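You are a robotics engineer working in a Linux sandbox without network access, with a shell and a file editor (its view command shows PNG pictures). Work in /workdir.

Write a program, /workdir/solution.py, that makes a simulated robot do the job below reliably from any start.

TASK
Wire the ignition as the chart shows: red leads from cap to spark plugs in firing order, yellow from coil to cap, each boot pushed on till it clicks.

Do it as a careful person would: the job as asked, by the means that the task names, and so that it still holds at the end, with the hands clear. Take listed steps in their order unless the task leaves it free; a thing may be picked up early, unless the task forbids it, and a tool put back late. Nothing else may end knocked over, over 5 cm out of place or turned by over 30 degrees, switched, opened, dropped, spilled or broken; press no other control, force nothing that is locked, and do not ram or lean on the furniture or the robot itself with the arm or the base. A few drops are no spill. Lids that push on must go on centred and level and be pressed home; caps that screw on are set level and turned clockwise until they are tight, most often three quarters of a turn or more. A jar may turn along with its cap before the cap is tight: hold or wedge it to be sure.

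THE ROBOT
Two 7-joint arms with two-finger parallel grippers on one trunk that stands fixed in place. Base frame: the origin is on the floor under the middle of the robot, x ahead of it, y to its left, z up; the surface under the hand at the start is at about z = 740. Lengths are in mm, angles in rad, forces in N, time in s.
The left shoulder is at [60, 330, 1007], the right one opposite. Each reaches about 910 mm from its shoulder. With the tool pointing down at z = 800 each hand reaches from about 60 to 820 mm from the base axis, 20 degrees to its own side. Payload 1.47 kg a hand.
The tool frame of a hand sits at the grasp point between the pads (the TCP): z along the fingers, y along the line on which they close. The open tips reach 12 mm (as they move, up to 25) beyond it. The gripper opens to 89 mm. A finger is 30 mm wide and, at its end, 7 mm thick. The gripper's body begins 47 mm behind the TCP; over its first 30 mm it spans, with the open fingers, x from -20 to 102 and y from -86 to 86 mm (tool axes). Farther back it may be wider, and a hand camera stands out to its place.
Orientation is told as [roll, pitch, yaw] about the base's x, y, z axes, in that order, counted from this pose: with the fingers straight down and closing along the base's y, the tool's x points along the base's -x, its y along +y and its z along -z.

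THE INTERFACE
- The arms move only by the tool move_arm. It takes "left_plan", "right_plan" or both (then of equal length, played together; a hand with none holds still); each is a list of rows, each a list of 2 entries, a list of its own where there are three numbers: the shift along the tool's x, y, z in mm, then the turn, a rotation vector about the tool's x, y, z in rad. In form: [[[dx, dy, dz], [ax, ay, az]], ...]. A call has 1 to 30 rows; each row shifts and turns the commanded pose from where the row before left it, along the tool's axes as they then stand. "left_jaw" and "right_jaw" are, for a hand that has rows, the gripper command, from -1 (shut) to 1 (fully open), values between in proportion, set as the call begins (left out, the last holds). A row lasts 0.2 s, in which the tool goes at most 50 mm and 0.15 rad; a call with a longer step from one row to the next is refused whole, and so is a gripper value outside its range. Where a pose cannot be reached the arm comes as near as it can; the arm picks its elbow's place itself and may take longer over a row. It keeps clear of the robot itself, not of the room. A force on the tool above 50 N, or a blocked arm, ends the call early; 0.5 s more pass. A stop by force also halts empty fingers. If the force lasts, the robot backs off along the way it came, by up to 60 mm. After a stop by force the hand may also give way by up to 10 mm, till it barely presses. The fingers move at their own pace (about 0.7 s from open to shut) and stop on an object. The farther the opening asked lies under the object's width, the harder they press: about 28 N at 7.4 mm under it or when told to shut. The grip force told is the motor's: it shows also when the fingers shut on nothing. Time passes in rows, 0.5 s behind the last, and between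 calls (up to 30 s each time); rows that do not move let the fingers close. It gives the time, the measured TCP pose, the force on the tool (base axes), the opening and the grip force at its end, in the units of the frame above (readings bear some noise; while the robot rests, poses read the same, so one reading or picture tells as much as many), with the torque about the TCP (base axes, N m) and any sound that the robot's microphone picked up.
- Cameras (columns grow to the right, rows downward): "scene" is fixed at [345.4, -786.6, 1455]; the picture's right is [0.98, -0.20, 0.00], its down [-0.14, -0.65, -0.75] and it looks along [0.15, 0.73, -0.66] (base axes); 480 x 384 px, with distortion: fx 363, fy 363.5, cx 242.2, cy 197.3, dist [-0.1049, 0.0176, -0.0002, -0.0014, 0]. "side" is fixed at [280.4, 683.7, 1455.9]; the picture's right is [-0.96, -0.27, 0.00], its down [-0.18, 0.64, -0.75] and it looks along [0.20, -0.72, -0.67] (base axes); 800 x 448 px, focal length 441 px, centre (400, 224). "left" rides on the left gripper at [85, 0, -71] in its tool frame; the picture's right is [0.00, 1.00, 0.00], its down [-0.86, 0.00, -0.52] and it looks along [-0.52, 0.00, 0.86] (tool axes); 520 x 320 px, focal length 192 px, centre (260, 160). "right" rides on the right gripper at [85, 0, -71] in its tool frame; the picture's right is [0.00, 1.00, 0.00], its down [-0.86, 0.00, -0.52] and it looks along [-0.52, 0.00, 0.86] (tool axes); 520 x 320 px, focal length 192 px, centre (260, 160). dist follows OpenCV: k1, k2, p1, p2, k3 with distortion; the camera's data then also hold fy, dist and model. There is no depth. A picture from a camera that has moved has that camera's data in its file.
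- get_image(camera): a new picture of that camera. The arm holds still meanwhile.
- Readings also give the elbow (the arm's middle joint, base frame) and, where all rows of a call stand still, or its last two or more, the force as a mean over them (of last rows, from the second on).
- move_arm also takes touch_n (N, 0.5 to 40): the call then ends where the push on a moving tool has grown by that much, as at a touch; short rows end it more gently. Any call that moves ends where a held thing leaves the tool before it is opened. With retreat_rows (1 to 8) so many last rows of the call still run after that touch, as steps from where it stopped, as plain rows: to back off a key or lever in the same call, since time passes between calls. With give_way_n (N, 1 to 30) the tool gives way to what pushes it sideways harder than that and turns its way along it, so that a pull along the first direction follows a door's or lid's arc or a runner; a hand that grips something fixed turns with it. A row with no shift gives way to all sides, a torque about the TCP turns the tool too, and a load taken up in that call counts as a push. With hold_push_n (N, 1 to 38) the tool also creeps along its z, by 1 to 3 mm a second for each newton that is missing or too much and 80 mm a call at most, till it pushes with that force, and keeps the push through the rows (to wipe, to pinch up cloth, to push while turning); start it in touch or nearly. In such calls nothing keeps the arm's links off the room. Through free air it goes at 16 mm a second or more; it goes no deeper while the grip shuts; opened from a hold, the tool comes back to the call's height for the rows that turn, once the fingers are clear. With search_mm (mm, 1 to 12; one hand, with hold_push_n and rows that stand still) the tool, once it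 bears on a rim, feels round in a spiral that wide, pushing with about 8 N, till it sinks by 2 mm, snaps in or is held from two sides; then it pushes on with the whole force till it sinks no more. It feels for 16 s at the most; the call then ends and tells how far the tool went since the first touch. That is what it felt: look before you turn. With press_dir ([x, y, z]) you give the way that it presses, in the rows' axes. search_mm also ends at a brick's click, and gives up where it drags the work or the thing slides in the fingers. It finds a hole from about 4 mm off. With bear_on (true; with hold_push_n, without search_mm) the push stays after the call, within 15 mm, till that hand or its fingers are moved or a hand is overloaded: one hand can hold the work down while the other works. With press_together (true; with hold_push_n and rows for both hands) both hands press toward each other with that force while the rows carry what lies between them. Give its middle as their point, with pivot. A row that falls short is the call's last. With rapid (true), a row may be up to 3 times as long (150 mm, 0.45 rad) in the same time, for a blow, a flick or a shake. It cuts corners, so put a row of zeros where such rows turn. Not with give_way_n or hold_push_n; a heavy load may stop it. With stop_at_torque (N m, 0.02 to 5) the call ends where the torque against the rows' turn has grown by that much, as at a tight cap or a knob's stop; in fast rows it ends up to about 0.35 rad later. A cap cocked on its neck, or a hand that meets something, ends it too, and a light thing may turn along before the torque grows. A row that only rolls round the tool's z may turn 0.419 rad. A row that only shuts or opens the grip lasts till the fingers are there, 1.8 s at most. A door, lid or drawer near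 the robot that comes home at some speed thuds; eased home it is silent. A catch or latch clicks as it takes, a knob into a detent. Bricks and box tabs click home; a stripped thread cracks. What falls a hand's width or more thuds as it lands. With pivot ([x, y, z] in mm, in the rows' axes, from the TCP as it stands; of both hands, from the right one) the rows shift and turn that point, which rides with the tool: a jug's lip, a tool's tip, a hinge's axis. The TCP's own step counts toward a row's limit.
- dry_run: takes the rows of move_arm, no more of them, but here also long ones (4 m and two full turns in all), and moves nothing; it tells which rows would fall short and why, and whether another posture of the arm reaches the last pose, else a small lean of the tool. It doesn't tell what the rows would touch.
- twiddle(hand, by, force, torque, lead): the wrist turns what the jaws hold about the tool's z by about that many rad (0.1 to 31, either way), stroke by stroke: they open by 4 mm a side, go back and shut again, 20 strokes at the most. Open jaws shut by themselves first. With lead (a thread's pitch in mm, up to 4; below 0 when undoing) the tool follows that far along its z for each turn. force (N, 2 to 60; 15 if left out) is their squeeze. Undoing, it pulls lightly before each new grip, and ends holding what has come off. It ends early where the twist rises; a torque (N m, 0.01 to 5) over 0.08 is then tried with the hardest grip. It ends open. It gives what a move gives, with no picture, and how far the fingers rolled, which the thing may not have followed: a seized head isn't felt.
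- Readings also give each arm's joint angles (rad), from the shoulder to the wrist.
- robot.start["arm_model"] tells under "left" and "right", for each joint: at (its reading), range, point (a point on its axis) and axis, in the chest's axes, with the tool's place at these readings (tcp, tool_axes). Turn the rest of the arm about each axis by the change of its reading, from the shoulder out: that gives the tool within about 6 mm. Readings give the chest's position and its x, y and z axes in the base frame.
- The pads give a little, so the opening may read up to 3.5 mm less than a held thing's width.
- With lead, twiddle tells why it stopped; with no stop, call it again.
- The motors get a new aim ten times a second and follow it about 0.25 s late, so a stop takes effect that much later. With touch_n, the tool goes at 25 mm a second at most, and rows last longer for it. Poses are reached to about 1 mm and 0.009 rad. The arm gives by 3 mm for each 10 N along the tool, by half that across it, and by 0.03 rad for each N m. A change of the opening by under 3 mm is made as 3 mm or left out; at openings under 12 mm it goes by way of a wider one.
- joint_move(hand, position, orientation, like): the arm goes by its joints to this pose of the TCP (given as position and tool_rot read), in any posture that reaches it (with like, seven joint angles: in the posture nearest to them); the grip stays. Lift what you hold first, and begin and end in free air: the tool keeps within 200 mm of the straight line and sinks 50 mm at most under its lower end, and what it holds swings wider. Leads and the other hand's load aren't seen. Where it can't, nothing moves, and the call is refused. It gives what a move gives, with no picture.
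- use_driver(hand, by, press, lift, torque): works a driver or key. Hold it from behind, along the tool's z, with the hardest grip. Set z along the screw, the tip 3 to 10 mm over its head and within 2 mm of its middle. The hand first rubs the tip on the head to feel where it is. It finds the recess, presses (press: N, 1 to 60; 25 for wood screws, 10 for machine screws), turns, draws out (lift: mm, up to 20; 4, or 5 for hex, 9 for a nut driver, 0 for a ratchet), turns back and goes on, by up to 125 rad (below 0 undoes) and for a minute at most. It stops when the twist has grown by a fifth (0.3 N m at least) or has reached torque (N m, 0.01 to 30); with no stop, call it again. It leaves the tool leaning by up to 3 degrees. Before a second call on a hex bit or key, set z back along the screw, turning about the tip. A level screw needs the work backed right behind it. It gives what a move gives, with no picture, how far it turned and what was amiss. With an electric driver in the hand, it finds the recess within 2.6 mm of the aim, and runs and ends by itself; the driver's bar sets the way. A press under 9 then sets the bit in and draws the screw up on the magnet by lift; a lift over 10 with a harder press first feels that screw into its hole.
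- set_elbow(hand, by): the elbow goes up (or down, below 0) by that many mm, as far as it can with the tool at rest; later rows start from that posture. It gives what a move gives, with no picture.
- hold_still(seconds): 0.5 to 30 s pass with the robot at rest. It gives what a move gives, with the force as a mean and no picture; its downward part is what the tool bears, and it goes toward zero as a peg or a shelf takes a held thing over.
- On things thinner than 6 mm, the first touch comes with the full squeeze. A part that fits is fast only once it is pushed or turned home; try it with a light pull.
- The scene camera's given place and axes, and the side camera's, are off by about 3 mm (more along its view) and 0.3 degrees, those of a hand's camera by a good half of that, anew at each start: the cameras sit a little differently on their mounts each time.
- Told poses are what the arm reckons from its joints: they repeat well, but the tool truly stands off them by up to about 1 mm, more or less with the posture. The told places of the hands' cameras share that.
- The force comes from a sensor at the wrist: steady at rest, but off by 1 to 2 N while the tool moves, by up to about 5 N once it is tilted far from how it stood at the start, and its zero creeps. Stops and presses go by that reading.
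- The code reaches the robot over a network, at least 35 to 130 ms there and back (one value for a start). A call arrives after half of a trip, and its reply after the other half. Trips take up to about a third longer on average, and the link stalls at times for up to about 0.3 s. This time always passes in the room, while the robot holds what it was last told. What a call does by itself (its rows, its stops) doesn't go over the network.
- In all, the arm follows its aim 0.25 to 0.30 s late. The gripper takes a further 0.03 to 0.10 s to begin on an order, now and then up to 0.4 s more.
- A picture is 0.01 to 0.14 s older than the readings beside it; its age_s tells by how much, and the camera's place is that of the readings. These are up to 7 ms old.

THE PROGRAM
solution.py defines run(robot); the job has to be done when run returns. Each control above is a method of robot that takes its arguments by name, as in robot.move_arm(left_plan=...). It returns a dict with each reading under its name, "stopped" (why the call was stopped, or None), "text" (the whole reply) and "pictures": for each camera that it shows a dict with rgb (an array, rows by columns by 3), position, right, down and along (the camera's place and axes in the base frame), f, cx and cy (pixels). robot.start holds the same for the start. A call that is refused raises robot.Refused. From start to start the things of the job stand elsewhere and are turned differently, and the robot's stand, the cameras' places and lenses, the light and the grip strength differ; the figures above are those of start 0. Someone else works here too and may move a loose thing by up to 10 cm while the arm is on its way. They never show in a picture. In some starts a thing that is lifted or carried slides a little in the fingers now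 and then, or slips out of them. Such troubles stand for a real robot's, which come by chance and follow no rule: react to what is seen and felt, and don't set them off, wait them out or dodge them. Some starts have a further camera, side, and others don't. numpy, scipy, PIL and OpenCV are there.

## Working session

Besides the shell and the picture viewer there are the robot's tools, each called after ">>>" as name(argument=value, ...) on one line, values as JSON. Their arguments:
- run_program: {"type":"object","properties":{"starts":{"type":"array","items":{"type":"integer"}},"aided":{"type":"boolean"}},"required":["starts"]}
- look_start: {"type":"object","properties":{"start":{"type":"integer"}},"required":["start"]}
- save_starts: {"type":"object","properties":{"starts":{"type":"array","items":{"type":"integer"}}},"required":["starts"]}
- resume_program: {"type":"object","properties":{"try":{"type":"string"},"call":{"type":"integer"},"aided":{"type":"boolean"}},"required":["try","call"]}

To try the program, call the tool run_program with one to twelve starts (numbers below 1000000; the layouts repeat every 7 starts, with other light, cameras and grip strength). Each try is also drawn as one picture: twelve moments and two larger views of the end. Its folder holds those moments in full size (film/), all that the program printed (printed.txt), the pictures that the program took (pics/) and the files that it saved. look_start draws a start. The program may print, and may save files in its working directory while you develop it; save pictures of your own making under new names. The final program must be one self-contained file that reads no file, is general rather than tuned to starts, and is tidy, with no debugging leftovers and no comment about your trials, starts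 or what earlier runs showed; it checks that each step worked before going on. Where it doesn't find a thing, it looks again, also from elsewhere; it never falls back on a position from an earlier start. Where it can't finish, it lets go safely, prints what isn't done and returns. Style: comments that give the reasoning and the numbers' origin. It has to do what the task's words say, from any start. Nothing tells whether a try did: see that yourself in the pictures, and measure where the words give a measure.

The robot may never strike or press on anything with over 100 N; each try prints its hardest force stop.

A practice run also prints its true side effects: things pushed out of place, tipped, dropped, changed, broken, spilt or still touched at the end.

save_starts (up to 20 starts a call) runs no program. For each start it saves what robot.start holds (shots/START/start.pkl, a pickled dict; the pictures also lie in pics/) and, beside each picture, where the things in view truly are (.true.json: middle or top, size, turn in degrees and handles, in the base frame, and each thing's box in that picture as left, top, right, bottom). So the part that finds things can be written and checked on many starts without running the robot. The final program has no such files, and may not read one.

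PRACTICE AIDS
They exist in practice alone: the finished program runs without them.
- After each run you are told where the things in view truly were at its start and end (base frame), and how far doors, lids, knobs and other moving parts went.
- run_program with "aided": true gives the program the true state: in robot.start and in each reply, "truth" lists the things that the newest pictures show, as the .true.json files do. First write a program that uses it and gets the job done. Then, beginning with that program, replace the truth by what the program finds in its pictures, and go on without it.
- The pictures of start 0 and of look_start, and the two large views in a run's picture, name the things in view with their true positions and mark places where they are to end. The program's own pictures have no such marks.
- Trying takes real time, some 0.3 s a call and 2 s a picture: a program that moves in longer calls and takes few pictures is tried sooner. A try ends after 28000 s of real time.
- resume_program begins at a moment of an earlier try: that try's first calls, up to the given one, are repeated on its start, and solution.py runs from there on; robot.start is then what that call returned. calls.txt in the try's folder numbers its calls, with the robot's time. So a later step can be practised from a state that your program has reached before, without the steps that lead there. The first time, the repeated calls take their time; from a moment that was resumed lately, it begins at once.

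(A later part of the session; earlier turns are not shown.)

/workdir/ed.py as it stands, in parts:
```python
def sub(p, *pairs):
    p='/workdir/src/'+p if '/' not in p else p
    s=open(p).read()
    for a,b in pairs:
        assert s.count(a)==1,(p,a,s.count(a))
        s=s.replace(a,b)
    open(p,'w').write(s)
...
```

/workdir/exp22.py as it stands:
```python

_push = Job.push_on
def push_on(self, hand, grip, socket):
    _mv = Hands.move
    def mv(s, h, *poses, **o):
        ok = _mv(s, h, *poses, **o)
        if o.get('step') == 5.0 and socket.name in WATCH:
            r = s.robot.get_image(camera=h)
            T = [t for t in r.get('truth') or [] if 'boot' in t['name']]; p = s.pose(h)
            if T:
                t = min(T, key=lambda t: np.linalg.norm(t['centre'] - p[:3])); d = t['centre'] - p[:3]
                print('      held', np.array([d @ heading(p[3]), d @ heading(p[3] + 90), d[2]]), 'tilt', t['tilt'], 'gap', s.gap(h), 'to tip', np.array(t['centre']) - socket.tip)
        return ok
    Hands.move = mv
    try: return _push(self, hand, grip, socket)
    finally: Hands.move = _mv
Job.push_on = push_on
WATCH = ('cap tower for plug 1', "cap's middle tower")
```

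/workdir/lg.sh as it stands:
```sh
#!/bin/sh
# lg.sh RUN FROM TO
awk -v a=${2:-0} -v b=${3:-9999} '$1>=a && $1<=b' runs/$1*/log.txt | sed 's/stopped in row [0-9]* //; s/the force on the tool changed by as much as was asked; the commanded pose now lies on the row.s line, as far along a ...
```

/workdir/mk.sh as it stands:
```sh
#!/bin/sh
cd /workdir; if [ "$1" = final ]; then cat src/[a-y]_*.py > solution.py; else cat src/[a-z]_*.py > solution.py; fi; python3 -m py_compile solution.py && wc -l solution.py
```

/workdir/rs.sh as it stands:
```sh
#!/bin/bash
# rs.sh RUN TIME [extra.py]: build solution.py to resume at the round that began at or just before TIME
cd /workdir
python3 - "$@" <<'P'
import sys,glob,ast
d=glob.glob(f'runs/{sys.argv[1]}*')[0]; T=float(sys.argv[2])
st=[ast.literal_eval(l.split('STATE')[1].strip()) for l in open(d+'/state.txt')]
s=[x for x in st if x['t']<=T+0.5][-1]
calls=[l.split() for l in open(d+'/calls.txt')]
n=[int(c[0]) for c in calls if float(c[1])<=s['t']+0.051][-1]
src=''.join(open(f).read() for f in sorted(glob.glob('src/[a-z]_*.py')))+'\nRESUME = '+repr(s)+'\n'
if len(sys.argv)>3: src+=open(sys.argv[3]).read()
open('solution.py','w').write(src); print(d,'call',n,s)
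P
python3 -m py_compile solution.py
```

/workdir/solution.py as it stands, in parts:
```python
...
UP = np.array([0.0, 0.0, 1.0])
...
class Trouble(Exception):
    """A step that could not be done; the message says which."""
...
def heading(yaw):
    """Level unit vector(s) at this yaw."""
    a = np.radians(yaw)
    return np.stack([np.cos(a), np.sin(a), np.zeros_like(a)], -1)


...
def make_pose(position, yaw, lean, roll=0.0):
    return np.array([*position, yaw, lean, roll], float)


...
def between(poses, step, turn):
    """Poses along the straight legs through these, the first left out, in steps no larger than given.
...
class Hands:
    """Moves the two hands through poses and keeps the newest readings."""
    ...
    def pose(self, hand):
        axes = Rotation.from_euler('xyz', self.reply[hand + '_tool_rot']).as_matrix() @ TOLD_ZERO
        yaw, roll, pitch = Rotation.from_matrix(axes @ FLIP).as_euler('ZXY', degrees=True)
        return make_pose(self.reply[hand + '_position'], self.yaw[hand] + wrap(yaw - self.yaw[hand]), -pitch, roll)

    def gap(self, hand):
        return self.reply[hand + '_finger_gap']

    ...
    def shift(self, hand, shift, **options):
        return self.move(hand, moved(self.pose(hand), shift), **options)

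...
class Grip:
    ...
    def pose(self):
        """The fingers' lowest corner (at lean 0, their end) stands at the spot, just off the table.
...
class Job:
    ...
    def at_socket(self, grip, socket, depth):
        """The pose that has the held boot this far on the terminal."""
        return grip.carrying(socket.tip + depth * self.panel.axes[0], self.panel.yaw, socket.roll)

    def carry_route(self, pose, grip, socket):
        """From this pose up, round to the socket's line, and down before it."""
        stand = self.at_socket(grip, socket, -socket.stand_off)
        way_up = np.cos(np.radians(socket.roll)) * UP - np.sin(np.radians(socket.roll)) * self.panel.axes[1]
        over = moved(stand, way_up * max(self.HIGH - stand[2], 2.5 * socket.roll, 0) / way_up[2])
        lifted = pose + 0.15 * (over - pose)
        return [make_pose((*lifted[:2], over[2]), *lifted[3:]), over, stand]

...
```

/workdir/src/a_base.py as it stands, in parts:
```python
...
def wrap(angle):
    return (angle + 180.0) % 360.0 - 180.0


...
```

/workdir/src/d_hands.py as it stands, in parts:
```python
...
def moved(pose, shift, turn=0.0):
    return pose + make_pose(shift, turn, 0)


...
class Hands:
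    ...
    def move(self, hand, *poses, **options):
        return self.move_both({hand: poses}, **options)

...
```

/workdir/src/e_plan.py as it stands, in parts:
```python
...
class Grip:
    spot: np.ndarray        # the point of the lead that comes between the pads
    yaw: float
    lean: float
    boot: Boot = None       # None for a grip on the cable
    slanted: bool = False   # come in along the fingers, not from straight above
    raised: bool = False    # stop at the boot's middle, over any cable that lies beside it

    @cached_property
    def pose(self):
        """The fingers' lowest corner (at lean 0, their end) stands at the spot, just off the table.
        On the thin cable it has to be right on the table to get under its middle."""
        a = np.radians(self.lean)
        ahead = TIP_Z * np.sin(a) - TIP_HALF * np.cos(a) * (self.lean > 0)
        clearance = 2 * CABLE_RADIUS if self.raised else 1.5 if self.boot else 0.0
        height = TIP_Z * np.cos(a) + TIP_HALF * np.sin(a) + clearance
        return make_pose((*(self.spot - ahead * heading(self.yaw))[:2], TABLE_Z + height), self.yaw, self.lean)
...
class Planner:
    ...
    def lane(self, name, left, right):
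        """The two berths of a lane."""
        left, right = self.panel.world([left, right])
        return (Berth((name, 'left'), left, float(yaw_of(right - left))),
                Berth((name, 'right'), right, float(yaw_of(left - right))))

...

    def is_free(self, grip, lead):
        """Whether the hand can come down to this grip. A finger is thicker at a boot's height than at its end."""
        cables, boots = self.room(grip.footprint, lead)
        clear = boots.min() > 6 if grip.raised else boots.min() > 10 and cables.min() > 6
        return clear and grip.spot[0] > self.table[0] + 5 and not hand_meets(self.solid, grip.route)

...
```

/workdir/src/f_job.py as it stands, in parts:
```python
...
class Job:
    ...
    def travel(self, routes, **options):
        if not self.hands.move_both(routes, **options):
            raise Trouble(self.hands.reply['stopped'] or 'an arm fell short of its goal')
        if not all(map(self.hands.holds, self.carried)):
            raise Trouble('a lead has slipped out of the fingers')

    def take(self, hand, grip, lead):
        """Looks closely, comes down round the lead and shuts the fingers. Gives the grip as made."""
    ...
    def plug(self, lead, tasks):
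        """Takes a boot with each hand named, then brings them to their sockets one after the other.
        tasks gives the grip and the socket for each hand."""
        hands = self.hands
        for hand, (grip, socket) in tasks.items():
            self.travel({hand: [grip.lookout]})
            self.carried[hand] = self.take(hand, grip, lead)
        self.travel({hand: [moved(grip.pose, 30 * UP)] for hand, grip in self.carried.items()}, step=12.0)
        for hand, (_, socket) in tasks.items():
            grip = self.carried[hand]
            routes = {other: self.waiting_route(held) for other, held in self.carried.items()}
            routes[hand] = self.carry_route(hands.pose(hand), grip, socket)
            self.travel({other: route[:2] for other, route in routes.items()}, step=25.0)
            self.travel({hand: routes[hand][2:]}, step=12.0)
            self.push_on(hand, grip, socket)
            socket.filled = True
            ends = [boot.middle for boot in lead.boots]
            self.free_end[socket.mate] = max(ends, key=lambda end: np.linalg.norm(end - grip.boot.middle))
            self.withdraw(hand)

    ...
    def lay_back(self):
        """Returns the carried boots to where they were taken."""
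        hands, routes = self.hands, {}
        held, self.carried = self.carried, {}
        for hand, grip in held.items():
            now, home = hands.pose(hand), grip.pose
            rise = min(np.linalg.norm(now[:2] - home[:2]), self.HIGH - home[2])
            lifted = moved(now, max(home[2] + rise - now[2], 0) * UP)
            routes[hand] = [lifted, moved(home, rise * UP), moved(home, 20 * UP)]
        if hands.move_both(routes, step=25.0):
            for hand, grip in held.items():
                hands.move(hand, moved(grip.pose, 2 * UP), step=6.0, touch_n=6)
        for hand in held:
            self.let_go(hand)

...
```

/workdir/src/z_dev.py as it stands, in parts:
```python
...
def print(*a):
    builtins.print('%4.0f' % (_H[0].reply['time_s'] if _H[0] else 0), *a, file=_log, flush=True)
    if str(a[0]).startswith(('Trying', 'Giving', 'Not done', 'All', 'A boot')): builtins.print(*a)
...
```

>>> resume_program(try="037_start52", call=365, aided=true)

```text
start 52: the program ran to its end; ended at 624 s after 3 calls; force stops 0; side effects: ig lead0 a is still touched; picture: runs/043_start52/film.png
truly, at the start (base frame, mm): red plug lead middle [319.0, 9.0, 745.0]; short boot middle [317.0, 269.0, 750.0], turned -180.0 degrees; long boot middle [321.0, -260.0, 749.0], turned 0.0 degrees; red plug lead middle [375.0, -92.0, 745.0]; short boot middle [384.0, 168.0, 750.0], turned 178.0 degrees; long boot middle [367.0, -360.0, 749.0], turned -2.0 degrees; red plug lead middle [562.0, -98.0, 745.0]; short boot middle [571.0, 162.0, 750.0], turned 178.0 degrees; long boot middle [552.0, -367.0, 749.0], turned -4.0 degrees; red plug lead middle [461.0, -13.0, 745.0]; short boot middle [463.0, 247.0, 750.0], turned 180.0 degrees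; long boot middle [461.0, -282.0, 749.0], turned 0.0 degrees; yellow coil lead middle [529.0, -76.0, 745.0]; short boot middle [516.0, 109.0, 750.0], turned 7.0 degrees; short boot middle [537.0, -261.0, 750.0], turned 4.0 degrees
truly, at the end (base frame, mm): red plug lead middle [285.0, -129.0, 735.0]; short boot middle [334.0, 118.0, 755.0], turned 61.0 degrees; long boot middle [299.0, -386.0, 752.0], turned 176.0 degrees; red plug lead middle [435.0, -93.0, 788.0]; short boot middle [570.0, -10.0, 838.0], turned -74.0 degrees; long boot middle [559.0, -202.0, 801.0], turned -93.0 degrees; red plug lead middle [442.0, -122.0, 767.0]; short boot middle [570.0, 11.0, 788.0], turned 70.0 degrees; long boot middle [559.0, -258.0, 802.0], turned -91.0 degrees; red plug lead middle [436.0, -32.0, 773.0]; short boot middle [570.0, 60.0, 809.0], turned -76.0 degrees; long boot middle [558.0, -146.0, 802.0], turned -92.0 degrees; yellow coil lead middle [534.0, 439.0, 746.0]; short boot middle [353.0, 477.0, 750.0], turned -82.0 degrees; short boot middle [715.0, 399.0, 751.0], turned 53.0 degrees; friction plate middle [406.0, -879.0, 757.0], turned -68.0 degrees
[334.  111.7 776.   88.6  29.6  -0.2] 18.7 [-0.1, 1.5, 4.1]
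```

```bash
cd /workdir && ls runs/043_start52/pics; python3 - <<'P'
import cv2,glob,numpy as np
ims=[cv2.imread(f) for f in sorted(glob.glob('runs/043_start52/pics/*.png')) if 'left' not in f]
ims=[cv2.resize(i,None,fx=700/i.shape[0],fy=700/i.shape[0],interpolation=cv2.INTER_CUBIC) for i in ims]
cv2.imwrite('v/a.png',np.hstack(ims))
P
```

```text
413_scene.json
413_scene.png
414_left.json
414_left.png
415_side.json
415_side.png
```

View /workdir/v/a.png

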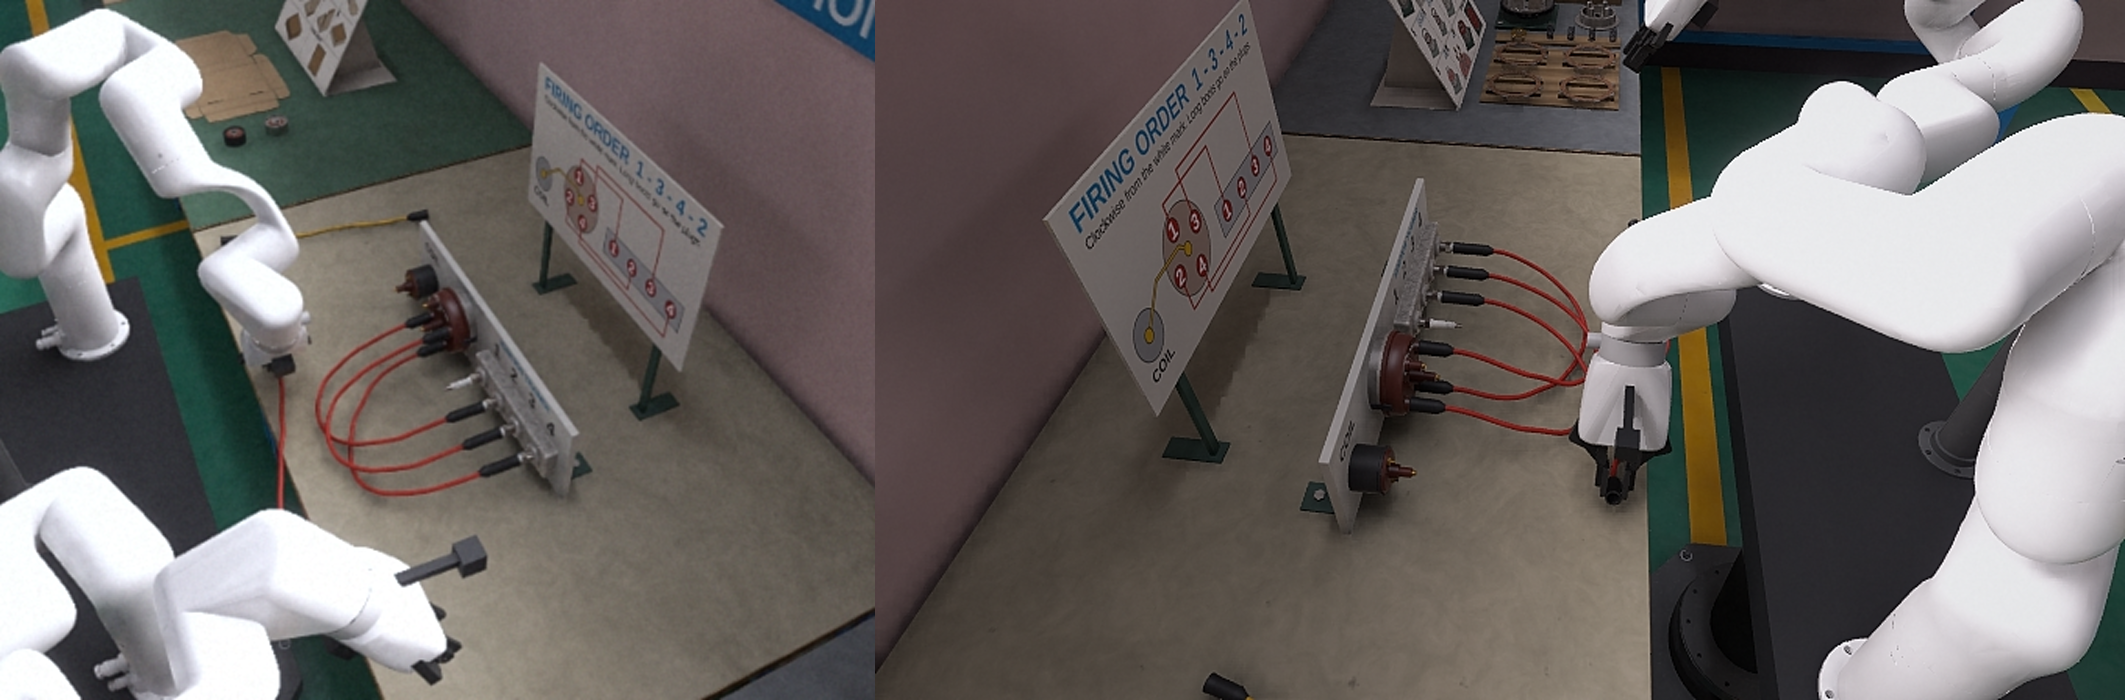

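```bash
cd /workdir && for f in runs/0[2-4]*/log.txt; do if grep -q "left the tool" $f; then echo "== $f $(grep -c -E '^ *[0-9]+ (plug|lift|drag)' $f) deeds"; grep -E "^ *[0-9]+ +(plug|lift|drag|take back|stop stopped.*left the tool)" $f | grep -B1 "left the tool" | cut -c1-150; fi; done 2>/dev/null | sed 's/stopped in row//; s/: the held thing left the tool.*//' | head -120; grep -l "left the tool" runs/*/printed.txt | wc -l; ls runs | wc -l
```

```text
== runs/024_start28/log.txt 32 deeds
 322 plug [('right', 'plug 2', array([ 415., -354.,  749.]), -76)]
 330       stop  5 (right hand)
--
 688 drag  right red long [ 355. -349.] by Grip long [ 355. -353.] -88 0.0 [ 476. -385.  768.  -68.    0.    0.]
 695       stop  8 (right hand)
== runs/024_start31/log.txt 23 deeds
 512 plug [('right', 'plug 1', array([ 320., -360.,  749.]), -99)]
 519       stop  1 (right hand)
== runs/027_start28/log.txt 0 deeds
 590       stop  4 (right hand)
== runs/031_start35/log.txt 17 deeds
 453 plug [('right', 'plug 3', array([ 478., -384.,  749.]), -54)]
 460       stop  3 (right hand)
== runs/032_start34/log.txt 24 deeds
 495 plug [('right', 'plug 3', array([ 379., -403.,  749.]), -80)]
 503       stop  5 (right hand)
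--
 769 plug [('left', 'coil', array([393., 457., 750.]), 84), ('right', "cap's middle tower", array([364.,  84., 750.]), -94)]
 788       stop  2 (left hand)
== runs/032_start40/log.txt 20 deeds
 236 drag right red long [ 325. -333.] by long  [ 325. -337.] -90 0.0 [ 334. -420.  768.  -90.]
 243       stop  6 (right hand)
== runs/032_start44/log.txt 18 deeds
 211 lift right red long [ 560. -375.] by long  [ 562. -379.] -69 0.0 [ 470. -420.  768.  -90.]
 217       stop  3 (right hand)
== runs/032_start49/log.txt 21 deeds
 386 plug [('right', 'plug 2', array([ 412., -355.,  749.]), -76)]
 393       stop  3 (right hand)
== runs/033_start3/log.txt 13 deeds
 505 take back cap tower for plug 4
 522       stop  1 (right hand)
== runs/035_start12/log.txt 47 deeds
1971 plug [('right', 'plug 3', [376.0, -409.0, 749.0], -84)]
1978       stop  1 (right hand)
== runs/035_start13/log.txt 31 deeds
 938 plug [('right', 'plug 1', [326.0, -352.0, 749.0], -99)]
 945       stop  3 (right hand)
== runs/038_start50/log.txt 24 deeds
 152 lift right red by long  [ 483. -257.] -98 0.0 [ 432. -446.  768.  -89.]
 159       stop  3 (right hand)
--
 310 drag right red by long raised [ 444. -340.] -81 0.0 [ 478. -422.  774.  -89.]
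 317       stop  7 (right hand)
--
 506 plug [('right', 'plug 2', [425.0, -366.0, 749.0], -76)]
 514       stop  5 (right hand)
== runs/038_start52/log.txt 19 deeds
 329 plug [('right', 'plug 4', [471.0, -417.0, 749.0], -69)]
 336       stop  3 (right hand)
14
101
```

```bash
cd /workdir && grep -H "did not go on" runs/*/printed.txt | cut -c1-140; grep -E "^ *[0-9]+ +sunk" runs/03[1-8]*/log.txt | sed 's/.*to go \[ *//' | awk '{print int($1/3)*3}' | sort -n | uniq -c; grep -B3 -A12 "left the tool" runs/038_start52/log.txt | cut -c1-200
```

```text
runs/012_start0/printed.txt:Trying again: the boot did not go on the cap tower for plug 3
runs/019_start20/printed.txt:Trying again: the boot did not go on the cap's middle tower
runs/019_start21/printed.txt:Trying again: the boot did not go on the cap's middle tower
runs/019_start22/printed.txt:Trying again: the boot did not go on the cap's middle tower
runs/019_start24/printed.txt:Trying again: the boot did not go on the cap's middle tower
runs/019_start25/printed.txt:Trying again: the boot did not go on the cap's middle tower
runs/019_start26/printed.txt:Trying again: the boot did not go on the plug 1
runs/019_start26/printed.txt:Trying again: the boot did not go on the cap's middle tower
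runs/037_start50/printed.txt:Trying again: the boot did not go on the cap's middle tower
runs/037_start52/printed.txt:Trying again: the boot did not go on the cap tower for plug 1
    148 0
      3 3
      3 6
     20 9
     82 12
     31 15
     15 18
     10 21
      6 24
      1 27
      4 30
      2 42
      3 45
      1 48
 322 SURVEY 10 r-7 S(380,116,89) L(381,-414,-88) | r-7 S(333,127,90) L(332,-403,-88) | r-7 S(424,127,90) L(427,-404,-89) | r1 L(471,-417,-69) | y2 S(350,479,161)
 326       joint_move right [1.88, -1.13, -0.62, 2.34, -0.96, 1.74, 1.36]
 329 plug [('right', 'plug 4', [471.0, -417.0, 749.0], -69)]
 336       stop stopped in row 3 (right hand): the held thing left the tool; the commanded pose is now the measured one None
 336 Trying again: stopped in row 3 (right hand): the held thing left the tool; the commanded pose is now the measured one
 342 SURVEY 11 r-8 S(425,127,92) L(426,-403,-88) | r-7 S(380,116,90) L(380,-414,-89) | r-7 S(332,127,90) L(332,-403,-88) | r1 L(465,-415,-72) | y1 S(350,480,162)
 346 drag right red by long  [ 466. -419.] -72 0.0 [ 478. -383.  768.  -68.]
 359 SURVEY 12 r-7 S(380,116,90) L(379,-415,-87) | r-7 S(424,128,90) L(425,-404,-89) | r-7 S(332,127,90) L(331,-405,-86) | r1 L(477,-382,-65) | y2 S(349,479,162)
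 363 plug [('right', 'plug 4', [477.0, -382.0, 749.0], -65)]
 379    sunk, to go [21.4  0.9  0.1] [1.0, -0.6, 1.1]
 384       stop None snap
 391 SURVEY 13 r-7 S(424,127,90) L(425,-404,-88) | r-7 S(331,127,90) L(331,-403,-88) | r-7 S(379,116,89) L(379,-415,-88) | y2 S(349,479,160)
 394       joint_move right [0.81, -0.76, -0.12, 2.43, -0.36, 1.2, 0.79]
 397 plug [('left', 'cap tower for plug 2', [424.0, 127.0, 750.0], 90)]
 413    sunk, to go [13.8  1.3 -0.3] [-0.1, -0.3, 0.1]
 416       stop None snap
 423 SURVEY 14 r-7 S(332,127,92) L(332,-403,-88) | r-7 S(379,116,90) L(380,-414,-89) | r4 L(417,-353,-73) | y2 S(349,478,164)
```

```bash
cd /workdir && awk '$2>=328 && $2<=338' runs/038_start52/calls.txt; cat > exp25.py <<'P'

def run(robot):
    H = Hands(robot); H.yaw = {'left': 0., 'right': -60.}
    np.set_printoptions(precision=1, suppress=True)
    def tell():
        r = robot.get_image(camera='right'); p = H.pose('right')
        T = [t for t in r.get('truth') or [] if 'boot' in t['name']]
        t = min(T, key=lambda t: np.linalg.norm(t['centre'] - p[:3])); d = t['centre'] - p[:3]
        print(p, 'gap', H.gap('right'), H.reply['right_gripper_force'], H.reply['right_wrist_force'], 'held', np.array([d @ heading(p[3]), d @ heading(p[3] + 90), d[2]]), t['tilt'], H.reply['stopped'])
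    tell()
    for k in range(5):
        H.shift('right', 10 * UP); tell()
P
cat src/[a-y]_*.py exp25.py > solution.py; python3 -m py_compile solution.py
```

```text
152 329.0 s move_arm
153 329.8 s move_arm
154 329.9 s get_image
155 331.7 s move_arm
156 333.3 s move_arm
157 334.3 s move_arm
158 335.7 s move_arm
159 336.7 s move_arm
```

>>> resume_program(try="038_start52", call=157, aided=true)

```text
start 52: the program ran to its end; ended at 339 s after 11 calls; force stops 0; side effects: none; picture: runs/044_start52/film.png
truly, at the start (base frame, mm): red plug lead middle [319.0, 9.0, 745.0]; short boot middle [317.0, 269.0, 750.0], turned -180.0 degrees; long boot middle [321.0, -260.0, 749.0], turned 0.0 degrees; red plug lead middle [375.0, -92.0, 745.0]; short boot middle [384.0, 168.0, 750.0], turned 178.0 degrees; long boot middle [367.0, -360.0, 749.0], turned -2.0 degrees; red plug lead middle [562.0, -98.0, 745.0]; short boot middle [571.0, 162.0, 750.0], turned 178.0 degrees; long boot middle [552.0, -367.0, 749.0], turned -4.0 degrees; red plug lead middle [461.0, -13.0, 745.0]; short boot middle [463.0, 247.0, 750.0], turned 180.0 degrees; long boot middle [461.0, -282.0, 749.0], turned 0.0 degrees; yellow coil lead middle [529.0, -76.0, 745.0]; short boot middle [516.0, 109.0, 750.0], turned 7.0 degrees; short boot middle [537.0, -261.0, 750.0], turned 4.0 degrees
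truly, at the end (base frame, mm): red plug lead middle [332.0, -134.0, 745.0]; short boot middle [333.0, 126.0, 750.0], turned 179.0 degrees; long boot middle [333.0, -403.0, 749.0], turned 0.0 degrees; red plug lead middle [380.0, -145.0, 745.0]; short boot middle [381.0, 115.0, 750.0], turned 179.0 degrees; long boot middle [381.0, -414.0, 749.0], turned 1.0 degrees; red plug lead middle [447.0, -161.0, 757.0]; short boot middle [570.0, 11.0, 788.0], turned 74.0 degrees; long boot middle [466.0, -416.0, 750.0], turned -144.0 degrees; red plug lead middle [425.0, -134.0, 745.0]; short boot middle [425.0, 126.0, 750.0], turned 179.0 degrees; long boot middle [426.0, -403.0, 749.0], turned 1.0 degrees; yellow coil lead middle [532.0, 436.0, 746.0]; short boot middle [352.0, 480.0, 750.0], turned -83.0 degrees; short boot middle [713.0, 396.0, 751.0], turned 53.0 degrees; black pulley middle [455.0, 845.0, 753.0], turned -90.0 degrees
[ 464.8 -406.9  770.2  -67.8   29.6    0.1] gap 18.0 27.8 [-0.6, 0.6, 0.5] held [ 11.9  -0.3 -21.2] 90 None
[ 464.4 -406.6  780.3  -67.8   29.6    0.1] gap 18.0 28.1 [-0.6, 0.7, -0.1] held [ 12.3  -0.1 -21.3] 90 None
[ 464.4 -406.5  790.4  -67.8   29.6    0.1] gap 15.6 2.6 [-0.6, 0.4, -0.1] held [  9.4  -2.1 -40.4] 88 None
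[ 464.6 -406.2  792.6  -67.7   29.7    0.1] gap 0.0 22.7 [-0.7, 0.7, 0.1] held [  9.6  -2.4 -42.6] 88 stopped in row 1 (right hand): the held thing left the tool; the commanded pose is now the measured one
[ 464.3 -406.5  802.4  -67.8   29.6    0.1] gap 0.0 23.0 [-0.4, 0.4, -0.2] held [  9.4  -2.  -52.4] 88 None
[ 464.3 -406.5  812.5  -67.8   29.6    0.1] gap 0.0 22.5 [-0.3, 0.2, 0.0] held [  9.4  -2.  -62.5] 88 None
```

```bash
cd /workdir && cat ed.py; python3 - <<'P'
from ed import *
sub('src/e_plan.py',
("""    raised: bool = False    # stop at the boot's middle, over any cable that lies beside it
""","""    raised: bool = False    # stop at the boot's middle, over any cable that lies beside it
    refuge: 'Grip' = None   # where to let go if the work fails, unless that is where it was taken
"""),
("""    def is_free(self, grip, lead):
""","""    def refuge(self, grip):
        \"\"\"Where to lay the short boot of a loose red lead that did not go on. The far end has been drawn in by
        up to 70 mm, and that slack would bow out over the table's edge. So it is pulled taut, behind the front lane.\"\"\"
        berth = self.lanes[max(self.berths[grip.boot].name[0], 1)][0]
        return replace(grip, spot=berth.place - 70 * heading(berth.way), yaw=wrap(berth.way + 180))

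    def is_free(self, grip, lead):
"""))
sub('src/f_job.py',
("""            self.travel({hand: [grip.lookout]})
            self.carried[hand] = self.take(hand, grip, lead)
""","""            if lead.colour == 'red' and lead.anchor is None:
                grip.refuge = self.planner.refuge(grip)
            self.travel({hand: [grip.lookout]})
            self.carried[hand] = self.take(hand, grip, lead)
"""),
("""        \"\"\"Returns the carried boots to where they were taken.\"\"\"
        hands, routes = self.hands, {}
        held, self.carried = self.carried, {}
        for hand, grip in held.items():
            now, home = hands.pose(hand), grip.pose
""","""        \"\"\"Lays the carried boots down, to be gripped anew: one may have swivelled between the pads.\"\"\"
        hands, routes = self.hands, {}
        homes = {hand: (grip.refuge or grip).pose for hand, grip in self.carried.items()}
        self.carried = {}
        for hand, home in homes.items():
            now = hands.pose(hand)
"""),
("""            for hand, grip in held.items():
                hands.move(hand, moved(grip.pose, 2 * UP), step=6.0, touch_n=6)
        for hand in held:
""","""            for hand, home in homes.items():
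                hands.move(hand, moved(home, 2 * UP), step=6.0, touch_n=6)
        for hand in homes:
"""))
P
awk 'length>120{print FILENAME": "FNR": "length}' src/[a-y]*.py; head -1 runs/038_start52/state.txt; grep -E "^ *5[0-9][0-9] STATE" runs/038_start52/state.txt
```

```text
def sub(p, *pairs):
    p='/workdir/src/'+p if '/' not in p else p
    s=open(p).read()
    for a,b in pairs:
        assert s.count(a)==1,(p,a,s.count(a))
        s=s.replace(a,b)
    open(p,'w').write(s)
def cut(p,a,b,new):
    p='/workdir/src/'+p if '/' not in p else p
    s=open(p).read();i=s.index(a);j=s.index(b,i) if b else len(s)
    open(p,'w').write(s[:i]+new+s[j:])
  27 STATE {'t': 26.7, 'panel': [560.29, 26.31, 0.19, 740.0, 21.93], 'table': [292.0, -638.0, 538.0], 'shift': {'left': 0.79, 'right': 0.56}, 'filled': [False, False, False, False, False, False, False, False, False, False], 'yaw': {'left': 0, 'right': 0}, 'free': {}}
 525 STATE {'t': 524.7, 'panel': [560.29, 26.31, 0.19, 740.0, 21.93], 'table': [292.0, -638.0, 538.0], 'shift': {'left': 0.79, 'right': 0.56}, 'filled': [True, True, True, True, True, True, False, False, False, False], 'yaw': {'left': 0, 'right': 0}, 'free': {1: [477.0, -382.0, 749.0], 0: [477.0, -382.0, 749.0], 3: [417.0, -353.0, 749.0], 2: [417.0, -353.0, 749.0], 5: [379.0, -403.0, 749.0], 4: [379.0, -403.0, 749.0]}}
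 558 STATE {'t': 558.1, 'panel': [560.29, 26.31, 0.19, 740.0, 21.93], 'table': [292.0, -638.0, 538.0], 'shift': {'left': 0.79, 'right': 0.56}, 'filled': [True, True, True, True, True, True, True, False, False, False], 'yaw': {'left': 0, 'right': 0}, 'free': {1: [477.0, -382.0, 749.0], 0: [477.0, -382.0, 749.0], 3: [417.0, -353.0, 749.0], 2: [417.0, -353.0, 749.0], 5: [379.0, -403.0, 749.0], 4: [379.0, -403.0, 749.0], 7: [331.0, -404.0, 749.0]}}
 590 STATE {'t': 589.9, 'panel': [560.29, 26.31, 0.19, 740.0, 21.93], 'table': [292.0, -638.0, 538.0], 'shift': {'left': 0.79, 'right': 0.56}, 'filled': [True, True, True, True, True, True, True, True, False, False], 'yaw': {'left': 0, 'right': 0}, 'free': {1: [477.0, -382.0, 749.0], 0: [477.0, -382.0, 749.0], 3: [417.0, -353.0, 749.0], 2: [417.0, -353.0, 749.0], 5: [379.0, -403.0, 749.0], 4: [379.0, -403.0, 749.0], 7: [322.0, -354.0, 749.0], 6: [322.0, -354.0, 749.0]}}
```

```bash
cd /workdir && ./rs.sh 038_start52 525 exp22.py
```

```text
runs/038_start52 call 288 {'t': 524.7, 'panel': [560.29, 26.31, 0.19, 740.0, 21.93], 'table': [292.0, -638.0, 538.0], 'shift': {'left': 0.79, 'right': 0.56}, 'filled': [True, True, True, True, True, True, False, False, False, False], 'yaw': {'left': 0, 'right': 0}, 'free': {1: [477.0, -382.0, 749.0], 0: [477.0, -382.0, 749.0], 3: [417.0, -353.0, 749.0], 2: [417.0, -353.0, 749.0], 5: [379.0, -403.0, 749.0], 4: [379.0, -403.0, 749.0]}}
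```

>>> resume_program(try="037_start52", call=311, aided=true)

```text
start 52: the program ran to its end; ended at 844 s after 186 calls; force stops 0; side effects: none; picture: runs/045_start52/film.png
truly, at the start (base frame, mm): red plug lead middle [319.0, 9.0, 745.0]; short boot middle [317.0, 269.0, 750.0], turned -180.0 degrees; long boot middle [321.0, -260.0, 749.0], turned 0.0 degrees; red plug lead middle [375.0, -92.0, 745.0]; short boot middle [384.0, 168.0, 750.0], turned 178.0 degrees; long boot middle [367.0, -360.0, 749.0], turned -2.0 degrees; red plug lead middle [562.0, -98.0, 745.0]; short boot middle [571.0, 162.0, 750.0], turned 178.0 degrees; long boot middle [552.0, -367.0, 749.0], turned -4.0 degrees; red plug lead middle [461.0, -13.0, 745.0]; short boot middle [463.0, 247.0, 750.0], turned 180.0 degrees; long boot middle [461.0, -282.0, 749.0], turned 0.0 degrees; yellow coil lead middle [529.0, -76.0, 745.0]; short boot middle [516.0, 109.0, 750.0], turned 7.0 degrees; short boot middle [537.0, -261.0, 750.0], turned 4.0 degrees
truly, at the end (base frame, mm): red plug lead middle [433.0, -15.0, 797.0]; short boot middle [570.0, 40.0, 859.0], turned 87.0 degrees; long boot middle [558.0, -90.0, 801.0], turned -99.0 degrees; red plug lead middle [437.0, -93.0, 784.0]; short boot middle [570.0, -11.0, 838.0], turned -72.0 degrees; long boot middle [559.0, -202.0, 801.0], turned -93.0 degrees; red plug lead middle [442.0, -122.0, 767.0]; short boot middle [570.0, 11.0, 788.0], turned 70.0 degrees; long boot middle [559.0, -258.0, 802.0], turned -91.0 degrees; red plug lead middle [436.0, -32.0, 773.0]; short boot middle [570.0, 60.0, 809.0], turned -76.0 degrees; long boot middle [558.0, -146.0, 802.0], turned -92.0 degrees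; yellow coil lead middle [466.0, 94.0, 816.0]; short boot middle [564.0, 155.0, 802.0], turned 84.0 degrees; short boot middle [558.0, 25.0, 823.0], turned 85.0 degrees; black pulley middle [455.0, 845.0, 753.0], turned -90.0 degrees
Trying again: the boot did not go on the cap tower for plug 1
```

```bash
cd /workdir && ./lg.sh 045 0 9999 230 | head -70
```

```text
 559 SURVEY 1 r1 S(333,128,90) L(332,-404,-88) | y2 S(351,476,165)
 562       joint_move left [0.81, -0.76, -0.11, 2.42, -0.35, 1.2, 0.8]
 564       joint_move right [0.81, -0.76, -0.11, 2.43, -0.36, 1.2, 0.81]
 567 plug [('left', 'cap tower for plug 1', [333.0, 128.0, 750.0], 90)]
 581    sunk, to go [25.1  0.4 -0.7] [-1.3, 0.6, 3.1]
 581       held [ 15.3  -0.1 -20. ] tilt 124 gap 18.7 to tip [-18.2  -0.5   0.7]
 584    sunk, to go [29.3  0.6 -0.7] [-1.5, 0.5, 0.8]
 584       held [ 14.5   0.  -20. ] tilt 124 gap 18.7 to tip [-23.2  -0.5  -2.3]
 588    sunk, to go [20.3  0.7 -1. ] [-0.2, 0.5, 1.7]
 588       held [ 14.5   0.1 -20.3] tilt 124 gap 18.7 to tip [-14.2  -0.5   3.7]
 592    sunk, to go [24.9 -0.2 -0.2] [-1.4, 1.2, 1.8]
 592       held [ 15.1  -0.8 -19.5] tilt 124 gap 18.7 to tip [-18.2   2.5   0.7]
 596    sunk, to go [23.3  1.1 -1.8] [-1.1, -0.1, 2.4]
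 596       held [ 14.5  -0.5 -20.1] tilt 124 gap 18.7 to tip [-17.2  -4.5   1.7]
 599    sunk, to go [29.3  0.2 -0.1] [-1.3, 0.8, -0.2]
 599       held [ 14.5  -0.3 -19.4] tilt 124 gap 18.7 to tip [-23.2  -0.5  -5.3]
 603    sunk, to go [17.5 -0.3  0. ] [-0.9, 0.7, 1.4]
 603       held [ 14.7   0.1 -19.3] tilt 124 gap 18.7 to tip [-11.2   0.5   6.7]
 612 Trying again: the boot did not go on the cap tower for plug 1
 624 SURVEY 2 r1 S(382,213,84) L(321,-314,-91) | y1 S(351,477,163)
 629 drag left red by short  [382. 217.] 84 0.0 [333. 217. 768.  90.]
 644 SURVEY 3 r1 S(331,217,89) L(320,-313,-95) | y2 S(351,477,162)
 649 drag right red by long  [ 320. -317.] -95 0.0 [ 335. -418.  768.  -90.]
 665 SURVEY 4 r1 S(334,117,89) L(334,-414,-89) | y2 S(351,477,162)
 669 plug [('left', 'cap tower for plug 1', [334.0, 117.0, 750.0], 89)]
 684    sunk, to go [14.   0.4  1.2] [1.4, -1.2, -0.6]
 684       held [ 15.1  -0.9 -20.8] tilt 94 gap 18.7 to tip [-8.2 -1.5 -1.3]
 687       stop None snap
 694 SURVEY 5 r11 L(323,-355,-98) | y2 S(351,476,167)
 699 plug [('right', 'plug 1', [323.0, -355.0, 749.0], -98)]
 715    sunk, to go [13.7  0.4  0.3] [-0.3, 0.5, -0.1]
 719       stop None snap
 726 SURVEY 6 y2 S(350,476,160)
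 733 lift left yellow by short  [346. 478.] 160 0.0 [389. 460. 768.  84.]
 780 SURVEY 7 y6 S(358,92,-94) S(387,459,83)
 784       joint_move left [1.51, -0.93, -0.52, 2.38, -0.76, 1.47, 1.17]
 785       joint_move right [0.82, -0.78, -0.12, 2.43, -0.35, 1.2, 0.8]
 788 plug [('left', 'coil', [387.0, 459.0, 750.0], 83), ('right', "cap's middle tower", [358.0, 92.0, 750.0], -94)]
 810    sunk, to go [13.4  1.   2.1] [1.6, -0.9, -3.1]
 813       stop None snap
 827    sunk, to go [12.8 -0.1  1.3] [1.3, 1.2, -1.4]
 827       held [ 18.2   7.1 -17.9] tilt 95 gap 18.4 to tip [-7.3 -0.3 -2. ]
 832       stop None snap
 840 SURVEY 8 
```

```bash
cd /workdir && cat > exp26.py <<'P'

def run(robot):
    job = Job(robot); H = job.hands; H.yaw = {'left': 90., 'right': 0.}
    np.set_printoptions(precision=1, suppress=True)
    def tell():
        r = robot.get_image(camera='left'); p = H.pose('left')
        T = [t for t in r.get('truth') or [] if 'boot' in t['name']]
        t = min(T, key=lambda t: np.linalg.norm(t['centre'] - p[:3])); d = t['centre'] - p[:3]
        print(p[:4], 'gap', H.gap('left'), H.reply['left_gripper_force'], H.reply['left_wrist_force'], H.reply['left_wrist_torque'], 'held', np.array([d @ heading(p[3]), d @ heading(p[3] + 90), d[2]]), t['tilt'], H.reply['stopped'])
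    tell()
    pose = H.pose('left'); stand = make_pose((465, 41, 878.5), 0.4, 30); over = make_pose((465, 41, 890), 0.4, 30)
    l = pose + 0.15 * (over - pose); l[2] = 890
    for p in between([pose, l, over, stand], 30, 12):
        H.move('left', p); tell()
P
cat src/[a-y]_*.py exp26.py > solution.py; python3 -m py_compile solution.py
```

```text
(no output)
```

>>> resume_program(try="037_start52", call=322, aided=true)

```text
start 52: the program ran to its end; ended at 585 s after 25 calls; force stops 0; side effects: ig lead0 a is still touched; picture: runs/046_start52/film.png
truly, at the start (base frame, mm): red plug lead middle [319.0, 9.0, 745.0]; short boot middle [317.0, 269.0, 750.0], turned -180.0 degrees; long boot middle [321.0, -260.0, 749.0], turned 0.0 degrees; red plug lead middle [375.0, -92.0, 745.0]; short boot middle [384.0, 168.0, 750.0], turned 178.0 degrees; long boot middle [367.0, -360.0, 749.0], turned -2.0 degrees; red plug lead middle [562.0, -98.0, 745.0]; short boot middle [571.0, 162.0, 750.0], turned 178.0 degrees; long boot middle [552.0, -367.0, 749.0], turned -4.0 degrees; red plug lead middle [461.0, -13.0, 745.0]; short boot middle [463.0, 247.0, 750.0], turned 180.0 degrees; long boot middle [461.0, -282.0, 749.0], turned 0.0 degrees; yellow coil lead middle [529.0, -76.0, 745.0]; short boot middle [516.0, 109.0, 750.0], turned 7.0 degrees; short boot middle [537.0, -261.0, 750.0], turned 4.0 degrees
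truly, at the end (base frame, mm): red plug lead middle [352.0, -120.0, 771.0]; short boot middle [480.0, 40.0, 858.0], turned -38.0 degrees; long boot middle [323.0, -375.0, 749.0], turned -177.0 degrees; red plug lead middle [435.0, -93.0, 787.0]; short boot middle [570.0, -10.0, 838.0], turned -74.0 degrees; long boot middle [559.0, -202.0, 801.0], turned -94.0 degrees; red plug lead middle [442.0, -122.0, 767.0]; short boot middle [570.0, 11.0, 788.0], turned 70.0 degrees; long boot middle [559.0, -258.0, 802.0], turned -91.0 degrees; red plug lead middle [435.0, -32.0, 774.0]; short boot middle [570.0, 60.0, 809.0], turned -76.0 degrees; long boot middle [558.0, -146.0, 802.0], turned -92.0 degrees; yellow coil lead middle [534.0, 439.0, 746.0]; short boot middle [353.0, 477.0, 750.0], turned -82.0 degrees; short boot middle [715.0, 399.0, 751.0], turned 53.0 degrees; friction plate middle [406.0, -879.0, 757.0], turned -68.0 degrees
[330.7 111.5 800.6  88.6] gap 13.3 27.4 [0.4, -0.3, -0.7] [0.07, 0.06, 0.06] held [ 15.5   0.1 -20.6] 90 None
[335.5 109.  822.6  85.5] gap 13.3 27.6 [0.6, -0.2, -0.6] [0.05, 0.09, 0.07] held [ 16.1  -0.2 -20.6] 90 None
[340.7 105.7 846.   81.7] gap 12.9 28.3 [0.5, -0.2, -0.5] [0.07, 0.06, 0.05] held [ 16.6  -0.9 -21. ] 92 None
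[345.8 103.5 867.3  78.9] gap 12.9 28.5 [0.4, -0.1, -0.7] [0.08, 0.06, 0.05] held [ 15.8  -0.2 -21.3] 92 None
[350.6 101.1 889.8  75.6] gap 12.9 27.4 [0.4, -0.1, -1.0] [0.09, 0.04, 0.05] held [ 15.5  -0.6 -20.8] 92 None
[367.5  92.2 890.3  64.2] gap 12.9 27.9 [0.3, 0.1, -0.4] [0.02, 0.02, 0.04] held [ 16.6  -0.3 -20.3] 93 None
[383.5  83.6 890.3  54. ] gap 12.9 27.7 [0.0, -0.1, -0.1] [0.04, 0.01, 0.02] held [ 17.   -0.6 -20.3] 92 None
[399.5  75.4 889.   43.5] gap 12.9 27.8 [0.0, 0.2, -0.2] [-0.01, 0.0, 0.01] held [ 16.4  -0.9 -20. ] 92 None
[416.7  66.9 890.4  32.6] gap 12.9 27.9 [-0.3, 0.2, -0.3] [-0.02, -0.05, 0.0] held [ 16.4  -0.9 -20.4] 93 None
[432.2  58.5 890.2  21.7] gap 12.9 26.9 [-0.2, 0.2, 0.0] [-0.03, -0.03, 0.01] held [ 15.8  -0.4 -20.2] 92 None
[448.7  48.9 890.8  10.9] gap 12.9 27.1 [-0.3, 0.4, 0.4] [-0.07, -0.02, -0.01] held [ 16.6  -0.  -20.8] 92 None
[465.5  41.5 889.8   0.7] gap 15.6 12.0 [-0.4, 0.5, 0.4] [-0.08, -0.03, -0.01] held [ 16.5   0.3 -19.8] 111 None
[464.5  40.6 877.8   0.3] gap 12.9 28.0 [-0.2, 0.6, 0.2] [-0.06, -0.01, -0.01] held [ 15.5  -0.7 -19.8] 114 None
```

```bash
cd /workdir && cat > exp27.py <<'P'

_push2 = Job.push_on; _failed = set()
def push_on(self, hand, grip, socket):
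    if socket.name not in _failed:
        _failed.add(socket.name)
        self.travel({hand: [self.at_socket(grip, socket, -10)]}, step=20.0)
        self.hands.move(hand, *self.carry_route(self.hands.pose(hand), grip, socket)[:0:-1], step=15.0)
        raise Trouble('TEST ' + socket.name)
    return _push2(self, hand, grip, socket)
Job.push_on = push_on
P
cat src/[a-z]_*.py exp27.py > solution.py && python3 -m py_compile solution.py && echo ok
```

```text
ok
```

>>> run_program(starts=[3,6], aided=true)

```text
start 3: the program ran to its end; ended at 1337 s after 701 calls; force stops 0; side effects: none; picture: runs/047_start3/film.png
truly, at the start (base frame, mm): red plug lead middle [319.0, 9.0, 745.0]; short boot middle [317.0, 269.0, 750.0], turned -180.0 degrees; long boot middle [321.0, -260.0, 749.0], turned 1.0 degrees; red plug lead middle [375.0, -91.0, 745.0]; short boot middle [384.0, 169.0, 750.0], turned 178.0 degrees; long boot middle [367.0, -360.0, 749.0], turned -2.0 degrees; red plug lead middle [562.0, -98.0, 745.0]; short boot middle [571.0, 162.0, 750.0], turned 178.0 degrees; long boot middle [552.0, -367.0, 749.0], turned -4.0 degrees; red plug lead middle [461.0, -13.0, 745.0]; short boot middle [463.0, 247.0, 750.0], turned 180.0 degrees; long boot middle [461.0, -282.0, 749.0], turned 0.0 degrees; yellow coil lead middle [529.0, -76.0, 745.0]; short boot middle [516.0, 109.0, 750.0], turned 7.0 degrees; short boot middle [537.0, -261.0, 750.0], turned 5.0 degrees
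truly, at the end (base frame, mm): red plug lead middle [432.0, -16.0, 800.0]; short boot middle [570.0, 40.0, 860.0], turned 92.0 degrees; long boot middle [558.0, -90.0, 802.0], turned -93.0 degrees; red plug lead middle [436.0, -93.0, 786.0]; short boot middle [570.0, -11.0, 838.0], turned 82.0 degrees; long boot middle [559.0, -202.0, 801.0], turned -97.0 degrees; red plug lead middle [443.0, -122.0, 767.0]; short boot middle [570.0, 11.0, 788.0], turned 83.0 degrees; long boot middle [559.0, -258.0, 802.0], turned 101.0 degrees; red plug lead middle [435.0, -43.0, 777.0]; short boot middle [570.0, 60.0, 809.0], turned -94.0 degrees; long boot middle [558.0, -146.0, 802.0], turned -89.0 degrees; yellow coil lead middle [466.0, 93.0, 818.0]; short boot middle [564.0, 155.0, 802.0], turned 87.0 degrees; short boot middle [558.0, 25.0, 824.0], turned 89.0 degrees; black pulley middle [455.0, 845.0, 753.0], turned -90.0 degrees
Trying again: TEST cap tower for plug 4
Trying again: TEST plug 4
Trying again: TEST cap tower for plug 2
Trying again: TEST plug 2
Trying again: TEST cap tower for plug 3
Trying again: TEST plug 3
Trying again: TEST cap tower for plug 1
Trying again: TEST plug 1
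Trying again: TEST coil
Trying again: TEST cap's middle tower

start 6: the program ran to its end; ended at 1375 s after 728 calls; force stops 0; side effects: none; picture: runs/047_start6/film.png
truly, at the start (base frame, mm): red plug lead middle [347.0, 41.0, 745.0]; short boot middle [373.0, 300.0, 750.0], turned 174.0 degrees; long boot middle [321.0, -227.0, 749.0], turned -6.0 degrees; red plug lead middle [397.0, -94.0, 745.0]; short boot middle [395.0, 166.0, 750.0], turned -179.0 degrees; long boot middle [401.0, -363.0, 749.0], turned 1.0 degrees; red plug lead middle [422.0, 29.0, 745.0]; short boot middle [423.0, 289.0, 750.0], turned 180.0 degrees; long boot middle [422.0, -240.0, 749.0], turned 0.0 degrees; red plug lead middle [537.0, -144.0, 745.0]; short boot middle [552.0, 116.0, 750.0], turned 177.0 degrees; long boot middle [523.0, -412.0, 749.0], turned -3.0 degrees; yellow coil lead middle [598.0, 142.0, 745.0]; short boot middle [569.0, 325.0, 750.0], turned 9.0 degrees; short boot middle [626.0, -41.0, 750.0], turned -171.0 degrees
truly, at the end (base frame, mm): red plug lead middle [432.0, -15.0, 797.0]; short boot middle [570.0, 40.0, 859.0], turned 79.0 degrees; long boot middle [558.0, -90.0, 801.0], turned -94.0 degrees; red plug lead middle [437.0, -93.0, 785.0]; short boot middle [570.0, -11.0, 837.0], turned 23.0 degrees; long boot middle [559.0, -202.0, 801.0], turned -94.0 degrees; red plug lead middle [436.0, -42.0, 774.0]; short boot middle [570.0, 60.0, 810.0], turned 89.0 degrees; long boot middle [559.0, -146.0, 802.0], turned -99.0 degrees; red plug lead middle [443.0, -117.0, 767.0]; short boot middle [570.0, 11.0, 788.0], turned 87.0 degrees; long boot middle [559.0, -258.0, 802.0], turned 96.0 degrees; yellow coil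 lead middle [466.0, 95.0, 817.0]; short boot middle [563.0, 155.0, 803.0], turned 88.0 degrees; short boot middle [558.0, 25.0, 823.0], turned 87.0 degrees; black pulley middle [455.0, 845.0, 753.0], turned -90.0 degrees
Trying again: stopped in row 17 (left hand): the force on the tool changed by as much as was asked; the commanded pose now lies on the row's line, as far along as the tool got
Trying again: TEST cap tower for plug 4
Trying again: TEST plug 4
Trying again: TEST cap tower for plug 2
Trying again: TEST plug 2
Trying again: TEST cap tower for plug 3
Trying again: a finger landed on something
Trying again: TEST plug 3
Trying again: TEST cap tower for plug 1
Trying again: TEST plug 1
Trying again: TEST coil
Trying again: TEST cap's middle tower
```

```bash
cd /workdir && mkdir -p old/v8 && cp src/*.py old/v8/ && ./mk.sh final && cp solution.py old/v8/solution_final.py && cat > chk.py <<'P'
"""chk.py < pasted reply : not used"""
P
rm chk.py
```

```text
1629 solution.py
```

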